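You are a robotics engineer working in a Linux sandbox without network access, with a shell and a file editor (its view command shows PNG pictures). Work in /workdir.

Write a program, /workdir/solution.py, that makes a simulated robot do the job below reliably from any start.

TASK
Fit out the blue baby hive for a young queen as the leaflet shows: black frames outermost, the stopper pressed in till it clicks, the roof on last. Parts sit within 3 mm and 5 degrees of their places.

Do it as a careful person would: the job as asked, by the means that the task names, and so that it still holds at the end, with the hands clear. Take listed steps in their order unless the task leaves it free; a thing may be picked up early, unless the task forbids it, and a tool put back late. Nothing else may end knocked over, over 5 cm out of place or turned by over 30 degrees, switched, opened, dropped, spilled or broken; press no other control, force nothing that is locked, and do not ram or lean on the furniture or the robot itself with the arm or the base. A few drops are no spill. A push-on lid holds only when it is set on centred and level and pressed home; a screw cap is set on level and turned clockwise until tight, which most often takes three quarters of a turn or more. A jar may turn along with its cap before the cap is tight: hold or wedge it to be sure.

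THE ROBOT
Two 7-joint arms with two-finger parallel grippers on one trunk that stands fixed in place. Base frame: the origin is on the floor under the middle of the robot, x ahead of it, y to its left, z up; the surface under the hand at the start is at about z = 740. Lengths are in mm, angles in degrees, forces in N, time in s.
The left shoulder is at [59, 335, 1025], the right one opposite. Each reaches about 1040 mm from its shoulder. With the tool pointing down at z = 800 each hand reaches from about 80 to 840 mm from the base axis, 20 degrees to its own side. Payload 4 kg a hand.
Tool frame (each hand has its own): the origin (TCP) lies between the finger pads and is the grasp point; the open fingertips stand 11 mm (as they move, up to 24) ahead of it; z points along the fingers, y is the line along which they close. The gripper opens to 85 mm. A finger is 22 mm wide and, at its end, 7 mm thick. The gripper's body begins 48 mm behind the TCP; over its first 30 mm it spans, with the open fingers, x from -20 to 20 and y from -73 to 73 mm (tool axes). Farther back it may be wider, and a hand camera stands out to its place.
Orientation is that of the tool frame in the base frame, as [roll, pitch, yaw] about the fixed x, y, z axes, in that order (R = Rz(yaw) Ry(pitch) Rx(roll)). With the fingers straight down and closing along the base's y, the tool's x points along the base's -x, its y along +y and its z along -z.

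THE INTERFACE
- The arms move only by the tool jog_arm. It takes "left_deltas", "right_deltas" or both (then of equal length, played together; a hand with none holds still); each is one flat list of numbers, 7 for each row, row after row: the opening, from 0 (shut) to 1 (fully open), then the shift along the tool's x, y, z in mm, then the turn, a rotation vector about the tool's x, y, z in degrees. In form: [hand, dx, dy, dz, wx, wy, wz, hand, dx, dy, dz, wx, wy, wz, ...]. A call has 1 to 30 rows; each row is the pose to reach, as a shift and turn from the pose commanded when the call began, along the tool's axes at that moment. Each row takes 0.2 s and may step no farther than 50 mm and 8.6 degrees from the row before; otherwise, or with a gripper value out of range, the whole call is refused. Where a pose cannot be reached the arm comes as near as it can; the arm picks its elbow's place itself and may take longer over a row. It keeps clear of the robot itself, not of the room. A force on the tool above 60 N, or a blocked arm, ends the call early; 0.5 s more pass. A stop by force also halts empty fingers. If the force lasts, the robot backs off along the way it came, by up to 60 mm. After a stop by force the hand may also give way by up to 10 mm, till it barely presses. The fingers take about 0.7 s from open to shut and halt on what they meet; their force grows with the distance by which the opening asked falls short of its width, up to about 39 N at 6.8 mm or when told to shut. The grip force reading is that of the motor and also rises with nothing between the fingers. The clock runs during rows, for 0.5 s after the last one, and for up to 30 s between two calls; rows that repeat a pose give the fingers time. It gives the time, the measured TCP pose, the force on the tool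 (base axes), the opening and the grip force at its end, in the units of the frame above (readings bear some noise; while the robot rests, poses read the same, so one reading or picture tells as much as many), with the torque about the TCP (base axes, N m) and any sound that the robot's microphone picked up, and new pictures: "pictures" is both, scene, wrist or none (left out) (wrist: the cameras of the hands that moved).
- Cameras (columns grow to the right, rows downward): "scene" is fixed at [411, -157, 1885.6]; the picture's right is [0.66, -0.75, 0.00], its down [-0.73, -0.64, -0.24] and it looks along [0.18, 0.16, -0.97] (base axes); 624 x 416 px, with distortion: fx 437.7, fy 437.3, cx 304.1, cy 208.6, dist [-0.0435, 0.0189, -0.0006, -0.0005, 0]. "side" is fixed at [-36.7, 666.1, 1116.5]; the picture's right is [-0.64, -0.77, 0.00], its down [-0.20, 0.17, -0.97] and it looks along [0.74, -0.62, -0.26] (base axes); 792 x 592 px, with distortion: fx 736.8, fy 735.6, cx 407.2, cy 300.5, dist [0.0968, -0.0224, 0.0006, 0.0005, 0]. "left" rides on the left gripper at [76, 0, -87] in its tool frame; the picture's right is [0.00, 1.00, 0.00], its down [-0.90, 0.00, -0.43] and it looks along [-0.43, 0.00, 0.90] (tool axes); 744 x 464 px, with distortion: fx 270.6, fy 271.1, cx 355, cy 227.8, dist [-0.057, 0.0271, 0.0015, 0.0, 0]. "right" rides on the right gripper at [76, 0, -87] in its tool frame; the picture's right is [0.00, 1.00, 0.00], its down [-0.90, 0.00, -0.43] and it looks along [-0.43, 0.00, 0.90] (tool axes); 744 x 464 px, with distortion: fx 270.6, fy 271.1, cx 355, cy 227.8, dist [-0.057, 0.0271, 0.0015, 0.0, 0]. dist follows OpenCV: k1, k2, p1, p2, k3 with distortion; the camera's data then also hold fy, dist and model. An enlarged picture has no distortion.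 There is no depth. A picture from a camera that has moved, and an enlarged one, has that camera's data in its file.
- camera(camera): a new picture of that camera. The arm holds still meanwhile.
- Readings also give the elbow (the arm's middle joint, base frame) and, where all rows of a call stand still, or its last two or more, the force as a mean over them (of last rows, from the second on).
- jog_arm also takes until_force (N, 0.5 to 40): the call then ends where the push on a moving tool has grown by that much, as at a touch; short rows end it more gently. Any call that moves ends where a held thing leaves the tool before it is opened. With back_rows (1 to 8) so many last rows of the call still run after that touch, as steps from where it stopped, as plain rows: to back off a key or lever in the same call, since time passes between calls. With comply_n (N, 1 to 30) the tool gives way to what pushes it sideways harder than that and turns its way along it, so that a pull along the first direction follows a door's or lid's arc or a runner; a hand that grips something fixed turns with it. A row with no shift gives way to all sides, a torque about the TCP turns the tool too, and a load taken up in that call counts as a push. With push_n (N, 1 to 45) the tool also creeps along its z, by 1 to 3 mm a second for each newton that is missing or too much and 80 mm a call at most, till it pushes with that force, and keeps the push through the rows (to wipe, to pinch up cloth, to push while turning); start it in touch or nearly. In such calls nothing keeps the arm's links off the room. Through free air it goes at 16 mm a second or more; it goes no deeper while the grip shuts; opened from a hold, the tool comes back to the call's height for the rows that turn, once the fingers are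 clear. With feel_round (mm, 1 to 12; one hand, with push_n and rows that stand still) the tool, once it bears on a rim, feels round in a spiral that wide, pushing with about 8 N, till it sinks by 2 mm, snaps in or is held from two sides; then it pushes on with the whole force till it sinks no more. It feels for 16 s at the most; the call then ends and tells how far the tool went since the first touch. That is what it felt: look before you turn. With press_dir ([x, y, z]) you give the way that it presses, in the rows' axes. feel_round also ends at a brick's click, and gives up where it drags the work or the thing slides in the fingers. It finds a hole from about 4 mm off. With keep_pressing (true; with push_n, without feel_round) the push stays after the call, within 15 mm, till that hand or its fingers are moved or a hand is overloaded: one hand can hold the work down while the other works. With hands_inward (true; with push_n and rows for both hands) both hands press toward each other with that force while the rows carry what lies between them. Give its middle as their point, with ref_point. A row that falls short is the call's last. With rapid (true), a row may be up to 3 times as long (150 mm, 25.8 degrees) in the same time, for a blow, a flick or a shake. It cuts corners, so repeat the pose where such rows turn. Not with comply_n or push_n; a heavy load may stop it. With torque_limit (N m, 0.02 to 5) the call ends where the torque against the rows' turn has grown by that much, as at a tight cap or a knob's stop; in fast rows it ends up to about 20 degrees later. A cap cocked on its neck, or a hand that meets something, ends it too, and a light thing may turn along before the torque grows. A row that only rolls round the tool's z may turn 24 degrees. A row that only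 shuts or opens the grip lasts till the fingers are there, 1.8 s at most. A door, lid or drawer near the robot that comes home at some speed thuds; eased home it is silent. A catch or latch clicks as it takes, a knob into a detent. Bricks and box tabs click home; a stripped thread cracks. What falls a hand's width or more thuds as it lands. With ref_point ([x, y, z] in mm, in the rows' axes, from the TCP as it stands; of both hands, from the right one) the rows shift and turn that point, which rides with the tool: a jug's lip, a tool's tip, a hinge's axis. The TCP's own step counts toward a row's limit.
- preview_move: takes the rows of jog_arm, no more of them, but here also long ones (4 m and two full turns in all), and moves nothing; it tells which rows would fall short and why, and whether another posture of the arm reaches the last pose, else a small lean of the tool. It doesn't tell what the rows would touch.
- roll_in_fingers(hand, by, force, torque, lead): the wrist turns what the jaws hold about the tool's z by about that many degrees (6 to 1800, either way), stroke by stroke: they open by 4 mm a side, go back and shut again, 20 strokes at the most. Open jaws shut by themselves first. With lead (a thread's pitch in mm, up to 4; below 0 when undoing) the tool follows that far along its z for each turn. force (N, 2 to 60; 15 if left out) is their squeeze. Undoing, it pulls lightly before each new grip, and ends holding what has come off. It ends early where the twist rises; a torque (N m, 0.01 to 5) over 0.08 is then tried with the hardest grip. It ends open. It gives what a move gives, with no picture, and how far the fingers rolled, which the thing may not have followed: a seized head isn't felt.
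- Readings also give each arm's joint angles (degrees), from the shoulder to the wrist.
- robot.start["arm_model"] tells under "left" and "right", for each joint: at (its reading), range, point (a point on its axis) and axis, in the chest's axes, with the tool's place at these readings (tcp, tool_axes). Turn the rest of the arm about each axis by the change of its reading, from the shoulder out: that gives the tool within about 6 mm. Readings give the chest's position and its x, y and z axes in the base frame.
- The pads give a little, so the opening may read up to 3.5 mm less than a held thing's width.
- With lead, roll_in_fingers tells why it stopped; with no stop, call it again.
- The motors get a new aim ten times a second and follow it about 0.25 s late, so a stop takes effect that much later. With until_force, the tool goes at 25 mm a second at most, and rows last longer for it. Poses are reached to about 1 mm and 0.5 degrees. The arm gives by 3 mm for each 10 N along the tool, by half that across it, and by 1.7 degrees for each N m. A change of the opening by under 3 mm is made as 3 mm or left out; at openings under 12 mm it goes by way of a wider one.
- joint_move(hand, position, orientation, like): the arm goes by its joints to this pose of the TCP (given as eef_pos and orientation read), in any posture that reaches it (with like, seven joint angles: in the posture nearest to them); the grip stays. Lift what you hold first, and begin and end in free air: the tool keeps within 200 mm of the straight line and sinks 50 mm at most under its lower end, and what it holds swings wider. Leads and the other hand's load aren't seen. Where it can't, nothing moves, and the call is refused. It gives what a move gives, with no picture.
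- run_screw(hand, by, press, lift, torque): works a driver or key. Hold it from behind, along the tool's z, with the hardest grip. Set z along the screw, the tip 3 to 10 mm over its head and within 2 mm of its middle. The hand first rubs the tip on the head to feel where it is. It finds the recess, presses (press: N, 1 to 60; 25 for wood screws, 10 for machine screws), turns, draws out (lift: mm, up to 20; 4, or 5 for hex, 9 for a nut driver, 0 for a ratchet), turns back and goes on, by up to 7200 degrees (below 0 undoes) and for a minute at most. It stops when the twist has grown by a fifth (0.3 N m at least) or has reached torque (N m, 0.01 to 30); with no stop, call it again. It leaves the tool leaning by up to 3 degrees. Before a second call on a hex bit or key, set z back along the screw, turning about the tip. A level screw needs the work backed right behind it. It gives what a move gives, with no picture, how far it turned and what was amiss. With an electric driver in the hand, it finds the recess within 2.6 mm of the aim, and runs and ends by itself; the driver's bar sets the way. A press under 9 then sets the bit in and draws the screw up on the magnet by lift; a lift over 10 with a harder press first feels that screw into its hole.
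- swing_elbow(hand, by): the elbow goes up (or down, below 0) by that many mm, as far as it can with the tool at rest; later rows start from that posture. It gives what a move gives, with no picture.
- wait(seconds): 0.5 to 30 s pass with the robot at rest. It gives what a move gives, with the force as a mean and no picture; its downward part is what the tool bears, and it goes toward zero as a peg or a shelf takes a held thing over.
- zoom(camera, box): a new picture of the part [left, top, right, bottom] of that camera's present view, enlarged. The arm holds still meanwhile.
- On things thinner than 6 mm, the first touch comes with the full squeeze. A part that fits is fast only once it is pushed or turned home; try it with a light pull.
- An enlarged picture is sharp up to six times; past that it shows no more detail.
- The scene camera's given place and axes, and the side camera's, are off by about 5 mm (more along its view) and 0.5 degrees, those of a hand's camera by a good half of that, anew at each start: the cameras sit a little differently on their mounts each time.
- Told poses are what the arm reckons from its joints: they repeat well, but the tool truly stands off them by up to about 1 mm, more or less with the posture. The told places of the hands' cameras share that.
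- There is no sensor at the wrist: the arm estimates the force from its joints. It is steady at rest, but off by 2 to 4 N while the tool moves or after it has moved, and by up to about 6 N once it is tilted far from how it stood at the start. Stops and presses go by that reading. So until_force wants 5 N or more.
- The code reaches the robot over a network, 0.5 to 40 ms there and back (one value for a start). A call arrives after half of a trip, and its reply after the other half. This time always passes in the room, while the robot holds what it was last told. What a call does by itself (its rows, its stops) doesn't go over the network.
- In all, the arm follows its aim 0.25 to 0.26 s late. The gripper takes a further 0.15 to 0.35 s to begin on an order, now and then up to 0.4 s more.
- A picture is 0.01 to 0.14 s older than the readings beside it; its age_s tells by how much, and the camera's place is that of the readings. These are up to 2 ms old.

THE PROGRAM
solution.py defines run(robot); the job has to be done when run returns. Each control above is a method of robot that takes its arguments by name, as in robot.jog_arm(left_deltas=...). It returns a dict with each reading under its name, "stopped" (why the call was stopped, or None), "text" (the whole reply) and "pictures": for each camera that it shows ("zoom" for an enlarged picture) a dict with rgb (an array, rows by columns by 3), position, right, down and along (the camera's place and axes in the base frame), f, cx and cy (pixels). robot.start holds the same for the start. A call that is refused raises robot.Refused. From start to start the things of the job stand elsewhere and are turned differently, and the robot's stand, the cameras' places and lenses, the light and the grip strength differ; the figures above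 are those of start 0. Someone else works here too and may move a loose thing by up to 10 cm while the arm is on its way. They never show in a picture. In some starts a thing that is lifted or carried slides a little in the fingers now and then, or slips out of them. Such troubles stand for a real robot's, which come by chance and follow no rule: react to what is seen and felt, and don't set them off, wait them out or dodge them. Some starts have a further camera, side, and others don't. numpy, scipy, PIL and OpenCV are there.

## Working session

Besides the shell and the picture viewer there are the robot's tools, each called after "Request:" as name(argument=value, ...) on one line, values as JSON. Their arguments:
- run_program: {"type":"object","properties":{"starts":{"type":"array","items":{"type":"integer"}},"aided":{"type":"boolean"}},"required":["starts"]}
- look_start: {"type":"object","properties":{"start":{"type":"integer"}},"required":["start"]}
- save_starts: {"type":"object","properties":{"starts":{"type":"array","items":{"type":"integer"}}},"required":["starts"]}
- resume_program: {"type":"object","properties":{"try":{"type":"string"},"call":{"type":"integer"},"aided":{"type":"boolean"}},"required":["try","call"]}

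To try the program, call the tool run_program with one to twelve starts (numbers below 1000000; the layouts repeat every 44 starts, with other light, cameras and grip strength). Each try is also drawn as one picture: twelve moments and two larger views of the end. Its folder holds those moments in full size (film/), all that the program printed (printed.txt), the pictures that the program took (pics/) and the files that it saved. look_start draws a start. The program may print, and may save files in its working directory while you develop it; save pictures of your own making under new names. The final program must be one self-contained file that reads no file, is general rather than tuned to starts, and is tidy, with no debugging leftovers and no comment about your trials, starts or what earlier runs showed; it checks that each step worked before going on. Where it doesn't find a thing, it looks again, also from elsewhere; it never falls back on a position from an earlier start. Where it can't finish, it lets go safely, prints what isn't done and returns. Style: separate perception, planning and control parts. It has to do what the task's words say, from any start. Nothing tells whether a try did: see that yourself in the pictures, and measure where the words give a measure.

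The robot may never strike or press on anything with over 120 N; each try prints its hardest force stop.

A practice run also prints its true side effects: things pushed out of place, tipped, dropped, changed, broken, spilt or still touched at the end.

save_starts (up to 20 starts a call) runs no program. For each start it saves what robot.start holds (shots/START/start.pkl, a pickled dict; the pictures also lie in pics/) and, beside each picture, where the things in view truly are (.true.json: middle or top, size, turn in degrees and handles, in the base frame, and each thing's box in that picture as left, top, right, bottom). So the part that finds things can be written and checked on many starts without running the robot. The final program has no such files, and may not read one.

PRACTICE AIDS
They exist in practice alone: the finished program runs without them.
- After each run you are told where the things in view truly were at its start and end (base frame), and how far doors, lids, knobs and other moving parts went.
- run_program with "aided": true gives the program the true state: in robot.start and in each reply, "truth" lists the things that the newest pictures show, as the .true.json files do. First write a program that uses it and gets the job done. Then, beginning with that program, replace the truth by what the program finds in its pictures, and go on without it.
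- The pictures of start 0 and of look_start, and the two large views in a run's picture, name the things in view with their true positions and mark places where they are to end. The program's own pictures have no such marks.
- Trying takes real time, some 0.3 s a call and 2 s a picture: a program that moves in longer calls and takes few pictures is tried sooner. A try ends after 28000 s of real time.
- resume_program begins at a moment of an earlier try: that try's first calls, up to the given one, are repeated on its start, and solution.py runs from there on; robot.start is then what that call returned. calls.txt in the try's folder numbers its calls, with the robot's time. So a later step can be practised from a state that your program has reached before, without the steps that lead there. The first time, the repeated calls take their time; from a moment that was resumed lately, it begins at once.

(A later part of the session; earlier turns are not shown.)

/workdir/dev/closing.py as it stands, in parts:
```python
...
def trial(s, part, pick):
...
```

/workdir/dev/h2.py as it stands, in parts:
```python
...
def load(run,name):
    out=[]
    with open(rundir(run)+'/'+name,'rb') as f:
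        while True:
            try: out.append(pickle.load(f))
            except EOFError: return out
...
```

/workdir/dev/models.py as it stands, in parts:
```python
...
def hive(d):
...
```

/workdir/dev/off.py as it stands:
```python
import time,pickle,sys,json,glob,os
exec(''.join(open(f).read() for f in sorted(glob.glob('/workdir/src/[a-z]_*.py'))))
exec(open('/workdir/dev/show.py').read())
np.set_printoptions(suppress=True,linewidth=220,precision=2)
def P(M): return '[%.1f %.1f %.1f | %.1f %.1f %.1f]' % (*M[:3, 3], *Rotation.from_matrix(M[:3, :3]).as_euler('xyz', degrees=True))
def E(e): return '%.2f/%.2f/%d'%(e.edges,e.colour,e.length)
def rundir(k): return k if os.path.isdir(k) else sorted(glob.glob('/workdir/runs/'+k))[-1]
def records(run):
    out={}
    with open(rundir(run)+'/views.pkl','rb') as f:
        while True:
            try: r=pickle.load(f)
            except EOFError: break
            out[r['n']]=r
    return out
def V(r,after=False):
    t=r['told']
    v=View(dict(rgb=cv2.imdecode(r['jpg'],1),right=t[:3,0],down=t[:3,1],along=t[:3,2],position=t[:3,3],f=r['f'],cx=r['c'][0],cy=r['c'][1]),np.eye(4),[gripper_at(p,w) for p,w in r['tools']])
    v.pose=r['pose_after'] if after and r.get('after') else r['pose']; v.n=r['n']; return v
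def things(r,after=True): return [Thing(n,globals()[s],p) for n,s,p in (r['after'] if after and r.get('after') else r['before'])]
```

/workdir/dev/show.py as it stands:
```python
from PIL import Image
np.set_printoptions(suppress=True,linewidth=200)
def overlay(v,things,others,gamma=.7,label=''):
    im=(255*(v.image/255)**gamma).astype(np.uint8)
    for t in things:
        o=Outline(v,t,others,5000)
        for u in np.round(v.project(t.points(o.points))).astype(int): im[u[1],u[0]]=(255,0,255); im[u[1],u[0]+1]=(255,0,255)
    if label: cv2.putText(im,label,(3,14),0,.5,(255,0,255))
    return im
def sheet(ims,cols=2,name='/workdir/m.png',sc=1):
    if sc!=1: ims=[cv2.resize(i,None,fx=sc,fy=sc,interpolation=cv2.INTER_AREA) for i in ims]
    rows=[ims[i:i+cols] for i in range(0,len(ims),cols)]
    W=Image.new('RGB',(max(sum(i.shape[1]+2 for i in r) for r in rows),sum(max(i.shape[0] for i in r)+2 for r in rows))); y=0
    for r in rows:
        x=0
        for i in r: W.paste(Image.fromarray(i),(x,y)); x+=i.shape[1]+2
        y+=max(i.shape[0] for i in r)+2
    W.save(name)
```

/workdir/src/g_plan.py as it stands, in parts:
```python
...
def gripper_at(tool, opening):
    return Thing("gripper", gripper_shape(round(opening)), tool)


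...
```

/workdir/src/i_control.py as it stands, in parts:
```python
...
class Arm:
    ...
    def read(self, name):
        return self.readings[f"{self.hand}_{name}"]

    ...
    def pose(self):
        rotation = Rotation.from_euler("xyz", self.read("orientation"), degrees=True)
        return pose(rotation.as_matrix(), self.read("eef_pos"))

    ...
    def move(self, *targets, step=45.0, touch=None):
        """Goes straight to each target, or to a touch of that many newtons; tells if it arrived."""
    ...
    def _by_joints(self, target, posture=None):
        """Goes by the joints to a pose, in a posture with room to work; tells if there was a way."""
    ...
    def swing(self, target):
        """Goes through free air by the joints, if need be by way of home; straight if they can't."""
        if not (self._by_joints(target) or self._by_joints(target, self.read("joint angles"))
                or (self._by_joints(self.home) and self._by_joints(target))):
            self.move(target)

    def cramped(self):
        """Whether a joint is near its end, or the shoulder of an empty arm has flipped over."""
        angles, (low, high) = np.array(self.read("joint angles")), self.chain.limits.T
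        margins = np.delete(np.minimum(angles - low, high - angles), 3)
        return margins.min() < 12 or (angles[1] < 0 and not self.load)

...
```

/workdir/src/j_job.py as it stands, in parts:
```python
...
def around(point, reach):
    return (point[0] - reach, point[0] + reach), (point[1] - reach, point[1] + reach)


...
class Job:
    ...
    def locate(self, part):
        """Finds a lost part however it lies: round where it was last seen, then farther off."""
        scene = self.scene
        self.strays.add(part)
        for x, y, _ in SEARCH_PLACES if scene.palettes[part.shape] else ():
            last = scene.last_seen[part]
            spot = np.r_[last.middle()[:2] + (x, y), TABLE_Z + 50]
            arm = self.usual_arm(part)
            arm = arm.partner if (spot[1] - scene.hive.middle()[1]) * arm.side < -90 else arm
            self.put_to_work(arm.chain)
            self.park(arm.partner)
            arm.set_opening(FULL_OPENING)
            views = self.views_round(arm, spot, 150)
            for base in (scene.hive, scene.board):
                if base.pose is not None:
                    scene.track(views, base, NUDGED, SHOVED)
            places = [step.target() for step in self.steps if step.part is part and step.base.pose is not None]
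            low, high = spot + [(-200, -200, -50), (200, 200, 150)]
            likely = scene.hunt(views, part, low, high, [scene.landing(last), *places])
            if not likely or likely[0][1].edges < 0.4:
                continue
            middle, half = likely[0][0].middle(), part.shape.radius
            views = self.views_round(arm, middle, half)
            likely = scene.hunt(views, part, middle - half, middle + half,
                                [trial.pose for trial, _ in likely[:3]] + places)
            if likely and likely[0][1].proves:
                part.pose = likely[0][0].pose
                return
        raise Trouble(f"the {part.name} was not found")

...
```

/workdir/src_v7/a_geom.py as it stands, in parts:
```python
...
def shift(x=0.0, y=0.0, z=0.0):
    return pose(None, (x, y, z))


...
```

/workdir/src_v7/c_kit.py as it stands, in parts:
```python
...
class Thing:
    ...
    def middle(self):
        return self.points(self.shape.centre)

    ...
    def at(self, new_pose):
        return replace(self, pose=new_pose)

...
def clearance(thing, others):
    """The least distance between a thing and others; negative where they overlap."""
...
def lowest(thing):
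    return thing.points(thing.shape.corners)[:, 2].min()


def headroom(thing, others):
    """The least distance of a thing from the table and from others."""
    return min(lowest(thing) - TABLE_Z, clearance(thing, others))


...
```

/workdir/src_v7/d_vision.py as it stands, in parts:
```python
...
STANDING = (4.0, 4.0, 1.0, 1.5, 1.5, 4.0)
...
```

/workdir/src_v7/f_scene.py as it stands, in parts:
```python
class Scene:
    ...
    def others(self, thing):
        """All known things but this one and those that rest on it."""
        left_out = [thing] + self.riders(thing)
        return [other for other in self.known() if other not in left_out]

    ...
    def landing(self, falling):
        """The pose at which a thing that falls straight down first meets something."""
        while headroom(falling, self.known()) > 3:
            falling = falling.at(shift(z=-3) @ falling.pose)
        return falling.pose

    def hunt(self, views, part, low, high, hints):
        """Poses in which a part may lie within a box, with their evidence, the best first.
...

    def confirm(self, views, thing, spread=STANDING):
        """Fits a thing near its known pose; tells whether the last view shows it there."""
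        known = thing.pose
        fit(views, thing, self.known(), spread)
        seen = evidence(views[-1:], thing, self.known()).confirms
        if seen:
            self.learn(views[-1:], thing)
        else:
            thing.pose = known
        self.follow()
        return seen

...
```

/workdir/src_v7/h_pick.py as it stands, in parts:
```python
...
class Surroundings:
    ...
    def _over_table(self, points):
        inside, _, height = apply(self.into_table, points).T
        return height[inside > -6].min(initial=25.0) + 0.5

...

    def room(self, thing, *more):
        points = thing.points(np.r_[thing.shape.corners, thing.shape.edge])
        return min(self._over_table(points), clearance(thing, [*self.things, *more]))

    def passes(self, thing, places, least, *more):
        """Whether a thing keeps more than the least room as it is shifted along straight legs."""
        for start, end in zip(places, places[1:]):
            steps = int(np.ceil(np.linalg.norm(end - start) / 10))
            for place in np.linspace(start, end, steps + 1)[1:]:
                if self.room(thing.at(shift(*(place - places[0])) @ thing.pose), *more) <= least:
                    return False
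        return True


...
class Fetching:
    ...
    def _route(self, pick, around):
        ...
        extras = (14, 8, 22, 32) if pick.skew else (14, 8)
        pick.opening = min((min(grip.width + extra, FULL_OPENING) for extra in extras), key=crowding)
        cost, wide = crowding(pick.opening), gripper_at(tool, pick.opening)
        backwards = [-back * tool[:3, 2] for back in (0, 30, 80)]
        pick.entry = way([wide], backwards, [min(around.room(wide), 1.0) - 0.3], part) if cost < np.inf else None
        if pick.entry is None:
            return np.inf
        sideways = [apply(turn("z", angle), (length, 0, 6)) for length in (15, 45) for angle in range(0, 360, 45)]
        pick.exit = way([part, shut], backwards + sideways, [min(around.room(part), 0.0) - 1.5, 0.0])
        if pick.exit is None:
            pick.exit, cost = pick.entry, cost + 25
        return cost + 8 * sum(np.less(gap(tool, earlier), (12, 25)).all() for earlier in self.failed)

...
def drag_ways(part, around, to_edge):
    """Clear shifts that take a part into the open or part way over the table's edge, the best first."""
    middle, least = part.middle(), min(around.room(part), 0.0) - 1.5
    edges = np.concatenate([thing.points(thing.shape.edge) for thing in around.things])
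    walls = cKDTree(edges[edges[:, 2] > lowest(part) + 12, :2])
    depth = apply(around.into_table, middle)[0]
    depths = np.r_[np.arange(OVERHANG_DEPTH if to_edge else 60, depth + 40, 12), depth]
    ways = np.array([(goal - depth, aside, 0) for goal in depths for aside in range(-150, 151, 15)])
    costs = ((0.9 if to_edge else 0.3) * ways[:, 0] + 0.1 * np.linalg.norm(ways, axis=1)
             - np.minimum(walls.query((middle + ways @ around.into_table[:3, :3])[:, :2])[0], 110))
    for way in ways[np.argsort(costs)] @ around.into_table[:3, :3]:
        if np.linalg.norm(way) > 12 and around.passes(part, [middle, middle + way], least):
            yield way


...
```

```bash
cd /workdir; cat > dev/y1.py <<'E'
exec(open('/workdir/dev/off.py').read())
R=records('046_start225')
for n in (29,31,32,35,39):
    r=R[n]; print(n,r['call'],[(t['name'],t['centre'],t['yaw'],t['tilt']) for t in r['truth'] if t['name'] in('baby hive','queen excluder')])
T=things(R[31],False); hive=[t for t in T if t.name=='hive'][0]; ex=[t for t in T if 'excl' in t.name][0]
print(P(hive.pose),P(ex.pose),lowest(ex))
rot=Rotation.from_euler('xyz',[180,-10,-45],degrees=True).as_matrix()
for s in np.arange(0,1.01,.1):
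    p=np.array([663.9,136.1,783.8])+s*np.array([-92,-151,0])
    print('%.1f'%s,p.round(),[round(clearance(gripper_at(pose(rot,p-(0,0,d)),0),[hive]),1) for d in (0,8,15)], 'part',round(clearance(ex.at(shift(*(s*np.array([-92,-151,0])))@ex.pose),[hive]),1))
E
python3 dev/y1.py; ls runs/046_start225/film | head -20
```

```text
29 111 [('baby hive', [714.0, -40.0, 797.0], -87.0, 0), ('queen excluder', [664.0, 135.0, 756.0], -83.0, 90)]
31 119 [('baby hive', [714.0, -40.0, 797.0], -87.0, 0), ('queen excluder', [664.0, 135.0, 756.0], -83.0, 90)]
32 129 [('baby hive', [718.0, -61.0, 797.0], -82.0, 0), ('queen excluder', [593.0, 72.0, 742.0], -177.0, 90)]
35 140 [('baby hive', [718.0, -61.0, 797.0], -82.0, 0), ('queen excluder', [593.0, 72.0, 742.0], -177.0, 90)]
39 154 [('baby hive', [718.0, -61.0, 797.0], -82.0, 0), ('queen excluder', [593.0, 72.0, 742.0], -177.0, 90)]
[724.5 -38.5 739.9 | -0.1 0.1 -87.0] [616.0 130.6 756.2 | 90.6 74.7 97.4] 740.3164122596786
0.0 [664. 136. 784.] [np.float32(17.0), np.float32(17.0), np.float32(17.0)] part 0.2
0.1 [655. 121. 784.] [np.float32(8.8), np.float32(8.8), np.float32(8.8)] part -4.1
0.2 [646. 106. 784.] [np.float32(4.1), np.float32(-0.4), np.float32(-1.0)] part -4.8
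0.3 [636.  91. 784.] [np.float32(1.5), np.float32(-2.8), np.float32(-4.7)] part -4.8
0.4 [627.  76. 784.] [np.float32(2.8), np.float32(-0.5), np.float32(-0.5)] part -5.0
0.5 [618.  61. 784.] [np.float32(1.5), np.float32(1.5), np.float32(1.5)] part -4.2
0.6 [609.  45. 784.] [np.float32(1.0), np.float32(1.0), np.float32(1.5)] part -5.3
0.7 [600.  30. 784.] [np.float32(7.3), np.float32(7.3), np.float32(7.3)] part -1.9
0.8 [590.  15. 784.] [np.float32(13.8), np.float32(13.8), np.float32(14.6)] part -3.3
0.9 [581.   0. 784.] [np.float32(20.2), np.float32(21.0), np.float32(22.2)] part 7.0
1.0 [572. -15. 784.] [25.0, 25.0, 25.0] part 17.3
00_0s.png
01_54s.png
02_137s.png
03_199s.png
04_302s.png
05_462s.png
06_680s.png
07_924s.png
08_1287s.png
09_1511s.png
10_1767s.png
11_2049s.png
```

```bash
cd /workdir; sed -n 186,224p src/c_kit.py; cat dev/p6.py | head -40; ls runs/*/plans.pkl | wc -l
```

```text
def depth_of_points(points, shape, margin=25.0):
    """The least distance of points from a shape, up to the margin."""
    near = points[((points > shape.low - margin) & (points < shape.high + margin)).all(1)]
    return min(margin, shape.distance(near).min()) if len(near) else margin


def clearance(thing, others):
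    """The least distance between a thing and others; negative where they overlap."""
    least = 25.0
    for other in others:
        if other is not thing:
            into_other = inv(other.pose) @ thing.pose
            least = min(least, depth_of_points(apply(into_other, thing.shape.edge), other.shape),
                        depth_of_points(apply(inv(into_other), other.shape.edge), thing.shape))
    return least


def overlaps(thing, others):
    """Whether a good part of a thing lies within another one."""
    core = thing.points(thing.shape.core)
    return any((other.shape.distance(apply(inv(other.pose), core)) < 0).mean() > 0.2
               for other in others)


def lowest(thing):
    return thing.points(thing.shape.corners)[:, 2].min()


def headroom(thing, others):
    """The least distance of a thing from the table and from others."""
    return min(lowest(thing) - TABLE_Z, clearance(thing, others))


def resting(thing, others):
    """A thing's pose, lifted out of what it rests on as far as a measurement may be off."""
    lift = max(range(4), key=lambda z: min(headroom(thing.at(shift(z=z) @ thing.pose), others), -0.3) - z / 2)
    return shift(z=lift) @ thing.pose
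"""p6.py run:call ... : replays work_loose planning"""
exec(open('/workdir/dev/p3.py').read().split("\nif __name__")[0])
for arg in sys.argv[1:]:
  run,ids=arg.split(':')
  for call in map(int,ids.split(',')):
    sc,F,p,C=case(run,call)
    if sc.table.pose[0,3]==0: sc.table.pose=shift(499,0,740)
    for t in sc.inner_parts:
        if t is not F.part and t.pose is not None and sc.in_hive(t): sc.seat(t,sc.hive)
    for k in range(3):
        t0=time.time(); dc,d=plan_drag(F,sc); t1=time.time()
        if sc.in_hive(F.part): sc.seat(F.part,sc.hive)
        rc,g=plan_room(F,sc)
        print(run,call,F.part.name,F.part.middle().round(),'drag %.0f'%dc,d and (P(d.tool),d.way.round()),'room %.0f'%rc,g is not None and (g-sc.hive.pose)[:2,3].round(),g is not None and [(lambda x: x and P(x.tool))(wall_grip(sc,C[h],s,g)) for h,s in (('left',1),('right',-1))],'%.0fs %.0fs'%(t1-t0,time.time()-t1),flush=True)
        if rc<dc: sc.hive.pose=g; sc.follow(); sc.seats.pop(F.part,None)
        elif d: sc.seats.pop(F.part,None); F.part.pose=shift(*d.way)@F.part.pose
        if min(rc,dc)<500 or min(rc,dc)==np.inf: break
38
```

```bash
cd /workdir; cp -r src src_v8; python3 - <<'E'
def sub(f,a,b):
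    s=open(f).read(); assert s.count(a)==1,(f,a,s.count(a)); open(f,'w').write(s.replace(a,b))
f='src/h_pick.py'
sub(f,'''    def room(self, thing, *more):
        points = thing.points(np.r_[thing.shape.corners, thing.shape.edge])
        return min(self._over_table(points), clearance(thing, [*self.things, *more]))
''','''    def _distances(self, thing, *more):
        """A thing's distance from the table and from each of the others."""
        points = thing.points(np.r_[thing.shape.corners, thing.shape.edge])
        return np.r_[self._over_table(points), [clearance(thing, [other]) for other in (*self.things, *more)]]

    def room(self, thing, *more):
        return self._distances(thing, *more).min()

    def leeway(self, part):
        """The least room from each thing for a part that goes no deeper into any than it seems to lie."""
        return np.minimum(self._distances(part), 0.0) - 1.5
''')
sub(f,'''                if self.room(thing.at(shift(*(place - places[0])) @ thing.pose), *more) <= least:
''','''                moved = thing.at(shift(*(place - places[0])) @ thing.pose)
                if (self._distances(moved, *more) <= least).any():
''')
sub(f,'[min(around.room(part), 0.0) - 1.5, 0.0])','[around.leeway(part), 0.0])')
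sub(f,'middle, least = part.middle(), min(around.room(part), 0.0) - 1.5','middle, least = part.middle(), around.leeway(part)')
f='src/i_control.py'
sub(f,'''        """Goes through free air by the joints, if need be by way of home; straight if they can't."""
        if not (self._by_joints(target) or self._by_joints(target, self.read("joint angles"))
                or (self._by_joints(self.home) and self._by_joints(target))):
            self.move(target)
''','''        """Goes through free air: by the joints, else straight, and by way of home if the arm gets stuck."""
        if self._by_joints(target) or self._by_joints(target, self.read("joint angles")) or self.move(target):
            return
        if self.cramped() and self._by_joints(self.home) and not self._by_joints(target):
            self.move(target)
''')
f='src/f_scene.py'
sub(f,'''    def confirm(self, views, thing, spread=STANDING):''','''    def hunt_fallen(self, views, part, low, high, hints):
        """Those of a hunt's poses in which the part rests on something."""
        return [(trial, proof) for trial, proof in self.hunt(views, part, low, high, hints)
                if headroom(trial, self.others(part)) < 22]

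    def confirm(self, views, thing, spread=STANDING):''')
f='src/j_job.py'
sub(f,'likely = scene.hunt(views, part, low, high, [scene.landing(last), *places])','likely = scene.hunt_fallen(views, part, low, high, [scene.landing(last), *places])')
sub(f,'''            likely = scene.hunt(views, part, middle - half, middle + half,
                                [trial.pose for trial, _ in likely[:3]] + places)''','''            likely = scene.hunt_fallen(views, part, middle - half, middle + half,
                                       [trial.pose for trial, _ in likely[:3]] + places)''')
E
python3 dev/build.py final; python3 dev/lint.py; cat dev/p3.py; python3 - <<'E'
import pickle,glob
for f in sorted(glob.glob('/workdir/runs/0[34]*/plans.pkl')):
    L=[]
    with open(f,'rb') as h:
        while True:
            try: L.append(pickle.load(h))
            except EOFError: break
    print(f.split('/')[3],[(p['call'],p['step']) for p in L])
E
```

```text
2758 lines
unused top ['run']
unused attrs []
2758 lines; >100: 102 >110: 18 >120: 0 max 118
"""p3.py run:call,call : replays plans"""
exec(open('/workdir/dev/h2.py').read().split("if __name__")[0])
def chains(run):
    st=eval(open(sorted(glob.glob(rundir(run)+'/state_*.txt'))[0]).read())
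    chest=shift(0,0,1025)
    return {h:Chain(st['start']['arm_model'][h],chest) for h in ('left','right')}
def case(run,call):
    p=[p for p in load(run,'plans.pkl') if p['call']==call][-1]; C=chains(run)
    others=[x for x in p['things'] if not np.allclose(x[2],p['part'])]
    sc=Scene(); steps=leaflet(sc); step=steps[p['step']]; part=step.part; part.pose=p['part']
    pool=[sc.hive,sc.board,*sc.inner_parts,*sc.top_parts]
    for n,s,q in others:
        if q[2,3]>0: [t for t in pool if t.name==n and t.pose is None][0].pose=q
    ch=(C['right'],C['left']) if part in sc.top_parts else (C['left'],C['right'])
    sc.table.pose=p.get("table",sc.table.pose); F=Fetching(step,ch); return sc,F,p,C
def G_(F,C,p): return p and '%s %s w%.1f ax%d cost %.1f'%('L' if p.chain is C['left'] else 'R','own' if p.grip in F.step.grips else 'any',p.grip.width,abs(p.grip.tool[:3,1]).argmax(),p.grip.cost)+' '+"skew%d open%.0f "%(p.skew,p.opening)+P(p.tool(F.part.pose))
if __name__=='__main__':
  for arg in sys.argv[1:]:
    run,_,ids=arg.partition(':')
    for call in (map(int,ids.split(',')) if ids else [p['call'] for p in load(run,'plans.pkl')]):
        sc,F,p,C=case(run,call); t0=time.time(); r=F.pick(Surroundings(F.part,sc.others(F.part),sc.table,p["height"]))
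        print(run[4:],call,F.part.name,'inhive',apply(inv(sc.hive.pose),F.part.middle()).round(),'lean %.0f'%lean_of(F.part.pose),'->',G_(F,C,r),'%.1fs'%(time.time()-t0),flush=True)
031_start4 [(1220, 7)]
032_start9 [(964, 7)]
034_start45 [(384, 9)]
035_start101 [(217, 3)]
035_start102 [(250, 4), (535, 9), (818, 13)]
035_start103 [(141, 1), (206, 2), (221, 2), (694, 12)]
035_start88 [(499, 10)]
035_start90 [(265, 5)]
035_start94 [(310, 6), (429, 7), (478, 7), (531, 7), (574, 7), (824, 7), (1145, 12), (1188, 12), (1232, 12), (1271, 12)]
035_start96 [(524, 9)]
035_start98 [(254, 4), (306, 4)]
037_start138 [(178, 3)]
039_start154 [(410, 3), (417, 3), (424, 3)]
039_start157 [(403, 9)]
043_start154 [(568, 12)]
043_start214 [(145, 2), (198, 2), (244, 2), (1083, 13), (1155, 13)]
046_start221 [(234, 4), (498, 9), (732, 10), (788, 10), (872, 10), (910, 10), (1025, 10), (1093, 10), (1191, 12)]
046_start225 [(111, 0), (154, 0), (196, 0), (365, 3), (458, 5), (673, 9)]
046_start232 [(308, 4)]
046_start240 [(125, 1)]
046_start247 [(477, 10)]
```

```bash
cd /workdir && ls && ls dev src && wc -l solution.py src/*.py && ls tries 2>/dev/null | tail -20
```

```text
dev
g166.png
g279.png
g38.png
h_a.txt
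h_b.txt
m.png
pics
runs
shots
solution.py
src
src_v1
src_v2
src_v3
src_v4
src_v5
src_v6
src_v7
src_v8
start0
dev:
L.sh
base.py
build.py
c1.py
cand0.pkl
cand1.pkl
closing.py
col.py
colours.pkl
colours.py
colplot.py
colstat.py
core.py
crop.py
dp.py
drop.py
e1.py
e2.py
e3.py
e4.py
e5.py
e6.py
ed.py
err.py
f1.pkl
f1.py
f2.pkl
f2.py
f3.pkl
f3.py
f4.pkl
f4.py
f5.py
f6.py
fang.py
feed.py
feed2.py
feed3.py
final_a.py
fmiss.py
g1.py
g2.py
g3.py
goon.py
grips.py
h1.py
h2.py
h3.py
h4.py
h5.py
h6.py
hist.py
hooks.py
k1.py
k2.py
kin.py
lay.py
lint.py
lm.py
lowdrop.py
models.py
mont.py
multi.py
off.py
ov.py
p1.py
p2.py
p3.py
p4.py
p5.py
p6.py
pfit.py
post.py
r1.py
reach.py
rect.py
resume.py
s1.py
show.py
survey.py
t1.py
t2.py
t3.py
t4.py
t5.py
t6.py
t7.py
t8.py
t9.py
trace.py
twist.py
upto.py
x1.py
x2.py
x_one.py
x_prev.py
y1.py

src:
a_geom.py
b_shape.py
c_kit.py
d_vision.py
e_hunt.py
f_scene.py
g_plan.py
h_pick.py
i_control.py
j_job.py
  2758 solution.py
    88 src/a_geom.py
   142 src/b_shape.py
   224 src/c_kit.py
   398 src/d_vision.py
   209 src/e_hunt.py
   199 src/f_scene.py
   324 src/g_plan.py
   315 src/h_pick.py
   251 src/i_control.py
   608 src/j_job.py
  5516 total
```

```bash
cd /workdir && diff -r dev/src_v8 src 2>/dev/null || diff -r src_v8 src; cat dev/p3.py; cat dev/p6.py; cat dev/build.py
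```

```text
diff -r src_v8/f_scene.py src/f_scene.py
130a131,135
>     def hunt_fallen(self, views, part, low, high, hints):
>         """Those of a hunt's poses in which the part rests on something."""
>         return [(trial, proof) for trial, proof in self.hunt(views, part, low, high, hints)
>                 if headroom(trial, self.others(part)) < 22]
> 
diff -r src_v8/h_pick.py src/h_pick.py
50c50,51
<     def room(self, thing, *more):
---
>     def _distances(self, thing, *more):
>         """A thing's distance from the table and from each of the others."""
52c53,60
<         return min(self._over_table(points), clearance(thing, [*self.things, *more]))
---
>         return np.r_[self._over_table(points), [clearance(thing, [other]) for other in (*self.things, *more)]]
> 
>     def room(self, thing, *more):
>         return self._distances(thing, *more).min()
> 
>     def leeway(self, part):
>         """The least room from each thing for a part that goes no deeper into any than it seems to lie."""
>         return np.minimum(self._distances(part), 0.0) - 1.5
59c67,68
<                 if self.room(thing.at(shift(*(place - places[0])) @ thing.pose), *more) <= least:
---
>                 moved = thing.at(shift(*(place - places[0])) @ thing.pose)
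>                 if (self._distances(moved, *more) <= least).any():
189c198
<         pick.exit = way([part, shut], backwards + sideways, [min(around.room(part), 0.0) - 1.5, 0.0])
---
>         pick.exit = way([part, shut], backwards + sideways, [around.leeway(part), 0.0])
249c258
<     middle, least = part.middle(), min(around.room(part), 0.0) - 1.5
---
>     middle, least = part.middle(), around.leeway(part)
diff -r src_v8/i_control.py src/i_control.py
190,192c190,193
<         """Goes through free air by the joints, if need be by way of home; straight if they can't."""
<         if not (self._by_joints(target) or self._by_joints(target, self.read("joint angles"))
<                 or (self._by_joints(self.home) and self._by_joints(target))):
---
>         """Goes through free air: by the joints, else straight, and by way of home if the arm gets stuck."""
>         if self._by_joints(target) or self._by_joints(target, self.read("joint angles")) or self.move(target):
>             return
>         if self.cramped() and self._by_joints(self.home) and not self._by_joints(target):
diff -r src_v8/j_job.py src/j_job.py
112c112
<             likely = scene.hunt(views, part, low, high, [scene.landing(last), *places])
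---
>             likely = scene.hunt_fallen(views, part, low, high, [scene.landing(last), *places])
117,118c117,118
<             likely = scene.hunt(views, part, middle - half, middle + half,
<                                 [trial.pose for trial, _ in likely[:3]] + places)
---
>             likely = scene.hunt_fallen(views, part, middle - half, middle + half,
>                                        [trial.pose for trial, _ in likely[:3]] + places)
"""p3.py run:call,call : replays plans"""
exec(open('/workdir/dev/h2.py').read().split("if __name__")[0])
def chains(run):
    st=eval(open(sorted(glob.glob(rundir(run)+'/state_*.txt'))[0]).read())
    chest=shift(0,0,1025)
    return {h:Chain(st['start']['arm_model'][h],chest) for h in ('left','right')}
def case(run,call):
    p=[p for p in load(run,'plans.pkl') if p['call']==call][-1]; C=chains(run)
    others=[x for x in p['things'] if not np.allclose(x[2],p['part'])]
    sc=Scene(); steps=leaflet(sc); step=steps[p['step']]; part=step.part; part.pose=p['part']
    pool=[sc.hive,sc.board,*sc.inner_parts,*sc.top_parts]
    for n,s,q in others:
        if q[2,3]>0: [t for t in pool if t.name==n and t.pose is None][0].pose=q
    ch=(C['right'],C['left']) if part in sc.top_parts else (C['left'],C['right'])
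    sc.table.pose=p.get("table",sc.table.pose); F=Fetching(step,ch); return sc,F,p,C
def G_(F,C,p): return p and '%s %s w%.1f ax%d cost %.1f'%('L' if p.chain is C['left'] else 'R','own' if p.grip in F.step.grips else 'any',p.grip.width,abs(p.grip.tool[:3,1]).argmax(),p.grip.cost)+' '+"skew%d open%.0f "%(p.skew,p.opening)+P(p.tool(F.part.pose))
if __name__=='__main__':
  for arg in sys.argv[1:]:
    run,_,ids=arg.partition(':')
    for call in (map(int,ids.split(',')) if ids else [p['call'] for p in load(run,'plans.pkl')]):
        sc,F,p,C=case(run,call); t0=time.time(); r=F.pick(Surroundings(F.part,sc.others(F.part),sc.table,p["height"]))
        print(run[4:],call,F.part.name,'inhive',apply(inv(sc.hive.pose),F.part.middle()).round(),'lean %.0f'%lean_of(F.part.pose),'->',G_(F,C,r),'%.1fs'%(time.time()-t0),flush=True)
"""p6.py run:call ... : replays work_loose planning"""
exec(open('/workdir/dev/p3.py').read().split("\nif __name__")[0])
for arg in sys.argv[1:]:
  run,ids=arg.split(':')
  for call in map(int,ids.split(',')):
    sc,F,p,C=case(run,call)
    if sc.table.pose[0,3]==0: sc.table.pose=shift(499,0,740)
    for t in sc.inner_parts:
        if t is not F.part and t.pose is not None and sc.in_hive(t): sc.seat(t,sc.hive)
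    for k in range(3):
        t0=time.time(); dc,d=plan_drag(F,sc); t1=time.time()
        if sc.in_hive(F.part): sc.seat(F.part,sc.hive)
        rc,g=plan_room(F,sc)
        print(run,call,F.part.name,F.part.middle().round(),'drag %.0f'%dc,d and (P(d.tool),d.way.round()),'room %.0f'%rc,g is not None and (g-sc.hive.pose)[:2,3].round(),g is not None and [(lambda x: x and P(x.tool))(wall_grip(sc,C[h],s,g)) for h,s in (('left',1),('right',-1))],'%.0fs %.0fs'%(t1-t0,time.time()-t1),flush=True)
        if rc<dc: sc.hive.pose=g; sc.follow(); sc.seats.pop(F.part,None)
        elif d: sc.seats.pop(F.part,None); F.part.pose=shift(*d.way)@F.part.pose
        if min(rc,dc)<500 or min(rc,dc)==np.inf: break
"""python3 dev/build.py [extra.py ...] [RUN:CALL ...] : concatenates src + dev hooks into solution.py; 'final' for no hooks"""
import sys,glob
src=''.join(open(f).read() for f in sorted(glob.glob('/workdir/src/[a-z]_*.py')))
states=[]
if sys.argv[1:]!=['final']:
    for f in ['hooks.py']+sys.argv[1:]:
        if ':' in f:
            run,call=f.split(':'); d=sorted(glob.glob('/workdir/runs/'+run+'*'))[-1]
            states.append('(%s, %s)'%(call,open(f'{d}/state_{call}.txt').read()))
        else: src+='\n\n'+open('/workdir/dev/'+f).read()
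if states: src+='\n\nSTATES = ['+',\n'.join(states)+']\n'+open('/workdir/dev/resume.py').read()
open('/workdir/solution.py','w').write(src)
compile(src,'solution.py','exec'); print(len(src.splitlines()),'lines')
```

```bash
cd /workdir && cat src/h_pick.py
```

```text
SKEWS = [turn("x", roll) @ turn("z", yaw) for roll, yaw in product((0, -15, 15), (0, -18, 18, -36, 36))]


@dataclass(eq=False)
class Pick:
    """How an arm takes up a part that is turned by a twin.

    The hand may stand askew, for the jaws square the part up. It comes down to the entry
    and leaves by the exit; both are shifts from the grip.
    """
    chain: Chain
    twin: np.ndarray
    grip: Grip
    skew: int = 0
    opening: float = None
    entry: np.ndarray = None
    exit: np.ndarray = None
    cost: float = NO_PICK

    def tool(self, part_pose):
        pinch = shift(z=finger_reach(self.grip.width) - 5)
        return part_pose @ self.twin @ self.grip.tool @ pinch @ SKEWS[self.skew] @ inv(pinch)


class Surroundings:
    """What a hand has to keep clear of round a part; all of it ends below a height."""

    def __init__(self, part, things, table, height):
        self.things = sorted(things, key=lambda thing: np.linalg.norm(thing.middle() - part.middle()))
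        self.height = height
        mat = np.clip(lowest(part) - TABLE_Z, 0, BOARD_THICKNESS)
        self.into_table = inv(shift(z=mat) @ table.pose)

    @classmethod
    def within(cls, scene, part):
        return cls(part, scene.others(part), scene.table, scene.skyline([]))

    def _over_table(self, points):
        inside, _, height = apply(self.into_table, points).T
        return height[inside > -6].min(initial=25.0) + 0.5

    def hits(self, hand):
        """A quick test by the hand's corners alone."""
        corners = hand.points(hand.shape.corners)
        return self._over_table(corners) < 0.3 or any(
            depth_of_points(apply(inv(thing.pose), corners), thing.shape, 0.3) < 0.3 for thing in self.things)

    def _distances(self, thing, *more):
        """A thing's distance from the table and from each of the others."""
        points = thing.points(np.r_[thing.shape.corners, thing.shape.edge])
        return np.r_[self._over_table(points), [clearance(thing, [other]) for other in (*self.things, *more)]]

    def room(self, thing, *more):
        return self._distances(thing, *more).min()

    def leeway(self, part):
        """The least room from each thing for a part that goes no deeper into any than it seems to lie."""
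        return np.minimum(self._distances(part), 0.0) - 1.5

    def passes(self, thing, places, least, *more):
        """Whether a thing keeps more than the least room as it is shifted along straight legs."""
        for start, end in zip(places, places[1:]):
            steps = int(np.ceil(np.linalg.norm(end - start) / 10))
            for place in np.linspace(start, end, steps + 1)[1:]:
                moved = thing.at(shift(*(place - places[0])) @ thing.pose)
                if (self._distances(moved, *more) <= least).any():
                    return False
        return True


def hands_fit(held, grip, room):
    """Whether one hand can come for a grip, and the other then draw back from the held one."""
    giver, taker = (gripper_at(each.tool, each.approach_opening) for each in (held, grip))
    return held.tool[:3, 2] @ grip.tool[:3, 2] < 0.82 - room / 25 and all(
        clearance(one.at(one.pose @ shift(z=-back)), [other]) > room
        for back in (0, 12, 30) for one, other in ((giver, taker), (taker, giver)))


def meeting_pose(left_tool, right_tool, middle, height):
    """A part's pose before the chest at which both hands reach their tools in it with ease."""
    wanted = [(0.6, -0.7, -0.35), (0.6, 0.7, -0.35), UP]
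    given = [left_tool[:3, 2], right_tool[:3, 2], left_tool[:3, 0]]
    rotation = Rotation.align_vectors(wanted, given, weights=(1, 1, 0.02))[0].as_matrix()
    return pose(rotation, (600, 0, height) - rotation @ middle)


class Fetching:
    """Plans how a step's part gets into a hand that can set it in its place.

    The hands pass the part between them if it does not lie so that one of them can take
    it by one of the step's own grips. The first chain is that of the usual hand.
    """

    def __init__(self, step, chains):
        self.step, self.part, self.chains = step, step.part, chains
        self.soft = step.grips[0].soft
        self.failed = []
        self.passing_costs = {}

    def other(self, chain):
        return self.chains[chain is self.chains[0]]

    def placing_cost(self, chain, grip):
        """How hard it is for an arm to set the part in its place by one of the step's grips."""
        tools = [self.step.target(offset) @ grip.tool for offset in (self.step.gates[0], (0, 0, 0))]
        excess = strain(chain, tools)
        usual = chain is self.chains[0]
        return grip.cost + excess + 12 * (not usual) if excess < (40 if usual else 12) else np.inf

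    def free(self, grip):
        """Whether the open hand can come straight along its fingers for a grip."""
        hand = gripper_at(grip.tool, grip.approach_opening)
        return all(clearance(hand.at(grip.tool @ shift(z=-back)), [self.part.at(np.eye(4))]) > 0.8
                   for back in (0, 15, 35))

    def last_pass(self, taker, held, room):
        """The best twin and grip of the step's own by which an arm can take the part over."""
        costs = {grip: self.placing_cost(taker, grip) for grip in self.step.grips}
        options = product(sorted((grip for grip in costs if costs[grip] < np.inf), key=costs.get),
                          self.part.twins())
        return next((Pick(taker, twin, grip) for grip, twin in options
                     if hands_fit(held, grip.twinned(twin), room)), None)

    def next_pass(self, giver, held, room):
        """How the other arm takes the part over: for good, or to pass it back. None if it can't."""
        taker = self.other(giver)
        last = self.last_pass(taker, held, room)
        if last or min(self.placing_cost(giver, grip) for grip in self.step.grips) == np.inf:
            return last
        options = sorted(any_grips(self.part.shape, self.soft),
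                         key=lambda grip: grip.cost + 12 * held.tool[:3, 2] @ grip.tool[:3, 2])
        return next((Pick(taker, np.eye(4), grip) for grip in options[:400] if hands_fit(held, grip, room)
                     and self.free(grip) and self.last_pass(giver, grip, room)), None)

    def passing_cost(self, chain, grip):
        """What it costs to get from a grip to one of the step's own."""
        if (chain, grip) not in self.passing_costs:
            following = self.next_pass(chain, grip, HAND_ROOMS[0])
            self.passing_costs[chain, grip] = 15 * (following.grip not in self.step.grips) if following else np.inf
        return self.passing_costs[chain, grip]

    def _options(self, own, skews):
        """Picks by the step's own grips or by any others, each with the least that it costs."""
        part, step = self.part, self.step
        twins = part.twins() if own or part.symmetry < 90 else [np.eye(4)]
        grips = step.grips if own else any_grips(part.shape, self.soft)
        for twin, grip, chain in product(twins, grips, self.chains):
            if (part.pose @ twin @ grip.tool)[2, 2] > 0.1:
                continue
            if own:
                base = self.placing_cost(chain, grip) + gap(part.pose @ twin, step.target())[1] / 30
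            else:
                base = 40 + grip.cost + 3 * (chain is self.chains[0])
            for skew in skews:
                pick = Pick(chain, twin, grip, skew)
                tool = pick.tool(part.pose)
                if SHORTEST_STRETCH - 30 < chain.stretch(tool) < FULL_STRETCH + 3:
                    lean = 180 - lean_of(tool)
                    awkward = max(0.0, lean - 50) / 2 + (0 if own else lean / 10 + 3 * (tool[0, 0] < 0))
                    askew = lean_of(SKEWS[skew]) + abs(yaw_of(SKEWS[skew])) * 2 / 3
                    yield base + strain(chain, [tool]) + awkward + askew, pick

    def _route(self, pick, around):
        """Sets a pick's opening, entry and exit; returns what its lack of room costs."""
        grip, part, tool = pick.grip, self.part, pick.tool(self.part.pose)
        shut = gripper_at(tool, grip.width)
        if around.hits(shut) or around.room(shut) < 0.3:
            return np.inf
        awkward = 180 - lean_of(tool) > EASY_LEAN or abs(yaw_of(tool)) > EASY_HEADING
        if awkward and not pick.chain.reaches(tool):
            return np.inf

        def way(things, asides, least, *more):
            for aside in asides:
                corner = shift(*aside) @ tool
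                moved = [thing.at(shift(*aside) @ thing.pose) for thing in things]
                places = [each[:3, 3] for each in (tool, corner, raised(pick.chain, corner, moved, around.height))]
                reached = pick.chain.reaches(corner) if awkward else pick.chain.stretch(corner) < FULL_STRETCH + 3
                if reached and all(around.passes(thing, places, bound, *more) for thing, bound in zip(things, least)):
                    return shift(*aside)
            return None

        def crowding(opening):
            hand = gripper_at(tool, opening)
            room, slack = around.room(hand), clearance(hand, [part]) if pick.skew else (opening - grip.width) / 2
            return 6 * max(0.0, 3.0 - room) + 3 * max(0.0, 5.0 - slack) if min(room, slack - 1.5) > 0.3 else np.inf

        extras = (14, 8, 22, 32) if pick.skew else (14, 8)
        pick.opening = min((min(grip.width + extra, FULL_OPENING) for extra in extras), key=crowding)
        cost, wide = crowding(pick.opening), gripper_at(tool, pick.opening)
        backwards = [-back * tool[:3, 2] for back in (0, 30, 80)]
        pick.entry = way([wide], backwards, [min(around.room(wide), 1.0) - 0.3], part) if cost < np.inf else None
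        if pick.entry is None:
            return np.inf
        sideways = [apply(turn("z", angle), (length, 0, 6)) for length in (15, 45) for angle in range(0, 360, 45)]
        pick.exit = way([part, shut], backwards + sideways, [around.leeway(part), 0.0])
        if pick.exit is None:
            pick.exit, cost = pick.entry, cost + 25
        return cost + 8 * sum(np.less(gap(tool, earlier), (12, 25)).all() for earlier in self.failed)

    def pick(self, around):
        """The best way to take up the part, or None."""
        best, least = None, np.inf
        for own, skews in product((True, False), ([0], range(1, len(SKEWS)))):
            if least < 40 * (not own) + 12 * (0 not in skews) + 5:
                continue
            for cost, pick in sorted(self._options(own, skews), key=lambda option: option[0]):
                if cost >= least - 2:
                    break
                cost += self._route(pick, around)
                if cost < least and not own:
                    cost += self.passing_cost(pick.chain, pick.grip)
                if cost < least:
                    best, least = replace(pick, cost=cost), cost
        return best


def cost_after(fetching, scene, thing, new_pose):
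    """What the best pick would cost once a thing, and what rests on it, has been moved."""
    old_pose, thing.pose = thing.pose, new_pose
    scene.follow()
    pick = Fetching(fetching.step, fetching.chains).pick(Surroundings.within(scene, fetching.part))
    thing.pose = old_pose
    scene.follow()
    return pick.cost if pick else NO_PICK


def plan_room(fetching, scene):
    """What a pick costs after the most helpful slide of the hive, and the hive's pose then.

    For a part in or behind the hive, a nearer hive helps even if no pick comes of it at once.
    """
    hive, part = scene.hive, fetching.part
    x, y, _ = apply(inv(hive.pose), part.middle())
    beside = abs(x) - HIVE.high[0] - part.shape.radius
    options = [(np.inf, None)]
    for goal in hive_moves(scene) if beside < 60 and scene.cover not in scene.seats else ():
        cost, way = cost_after(fetching, scene, hive, goal), (goal - hive.pose)[:3, 3]
        if cost < NO_PICK:
            options.append((cost + 0.05 * np.linalg.norm(way), goal))
        elif beside < 0 and y > HIVE.low[1] and way[0] < -25:
            options.append((cost + way[0] + abs(way[1]) / 5, goal))
    return min(options, key=itemgetter(0))


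def needs_edge(fetching):
    """Whether a part lies so flat that no hand could take it up even from a bare table."""
    part = fetching.part
    alone = part.at(shift(*((620, 0, TABLE_Z) - np.r_[part.middle()[:2], lowest(part)])) @ part.pose)
    bare = Surroundings(alone, [], Scene().table, TABLE_Z + RIM_Z)
    return Fetching(replace(fetching.step, part=alone), fetching.chains).pick(bare) is None


def drag_ways(part, around, to_edge):
    """Clear shifts that take a part into the open or part way over the table's edge, the best first."""
    middle, least = part.middle(), around.leeway(part)
    edges = np.concatenate([thing.points(thing.shape.edge) for thing in around.things])
    walls = cKDTree(edges[edges[:, 2] > lowest(part) + 12, :2])
    depth = apply(around.into_table, middle)[0]
    depths = np.r_[np.arange(OVERHANG_DEPTH if to_edge else 60, depth + 40, 12), depth]
    ways = np.array([(goal - depth, aside, 0) for goal in depths for aside in range(-150, 151, 15)])
    costs = ((0.9 if to_edge else 0.3) * ways[:, 0] + 0.1 * np.linalg.norm(ways, axis=1)
             - np.minimum(walls.query((middle + ways @ around.into_table[:3, :3])[:, :2])[0], 110))
    for way in ways[np.argsort(costs)] @ around.into_table[:3, :3]:
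        if np.linalg.norm(way) > 12 and around.passes(part, [middle, middle + way], least):
            yield way


def pressing_hands(part, around):
    """Shut hands just over a part's level faces, those near its middle first; none where it would tip."""
    shape, above = part.shape, apply(inv(part.pose), part.middle() + 1e4 * UP)
    level = shape.face_normal @ part.pose[2, :3] > 0.75
    spots = part.points(shape.face[level & ~shape.hides(shape.face, above)])
    spots = spots[spots[:, 2] < lowest(part) + 45]
    spots = spots[np.argsort(np.linalg.norm((spots - part.points(shape.face.mean(0)))[:, :2], axis=1))]
    for spot, heading in product(np.r_[spots[:2], spots[4:60:8]], sorted(range(-90, 91, 15), key=abs)):
        for grip in top_grips(spot, 0, (30, 40, 20, 50, 10, 0), heading):
            hand = gripper_at(shift(z=2) @ grip.tool, 0)
            if not around.hits(hand) and around.room(hand, part) > 0.5:
                yield hand


@dataclass
class Drag:
    """An arm, the pose at which its shut fingers press on a part, and the way they take it."""
    chain: Chain
    tool: np.ndarray
    way: np.ndarray


def plan_drag(fetching, scene):
    """What a pick costs after the most helpful drag of the part, and that drag."""
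    part = fetching.part
    around = Surroundings.within(scene, part)
    hands = list(pressing_hands(part, around))

    def drag_along(way):
        for hand, chain in product(hands, fetching.chains):
            tools, start = [hand.pose, shift(*way) @ hand.pose], hand.pose[:3, 3]
            top = raised(chain, hand.pose, [hand], around.height)[:3, 3]
            if (strain(chain, tools) < 8 and not around.hits(hand.at(tools[1]))
                    and all(around.passes(hand, [start, end], 0.5) for end in (start + way, top))):
                return Drag(chain, shift(z=-2) @ hand.pose, way)
        return None

    options = []
    for way in islice(drag_ways(part, around, needs_edge(fetching)), 60):
        if len(options) < 8 and all(np.linalg.norm(way - drag.way) > 20 for _, drag in options):
            drag = drag_along(way)
            if drag:
                cost = cost_after(fetching, scene, part, shift(*way) @ part.pose)
                options.append((cost + 2 * len(options), drag))
    return min(options, key=itemgetter(0), default=(np.inf, None))
```

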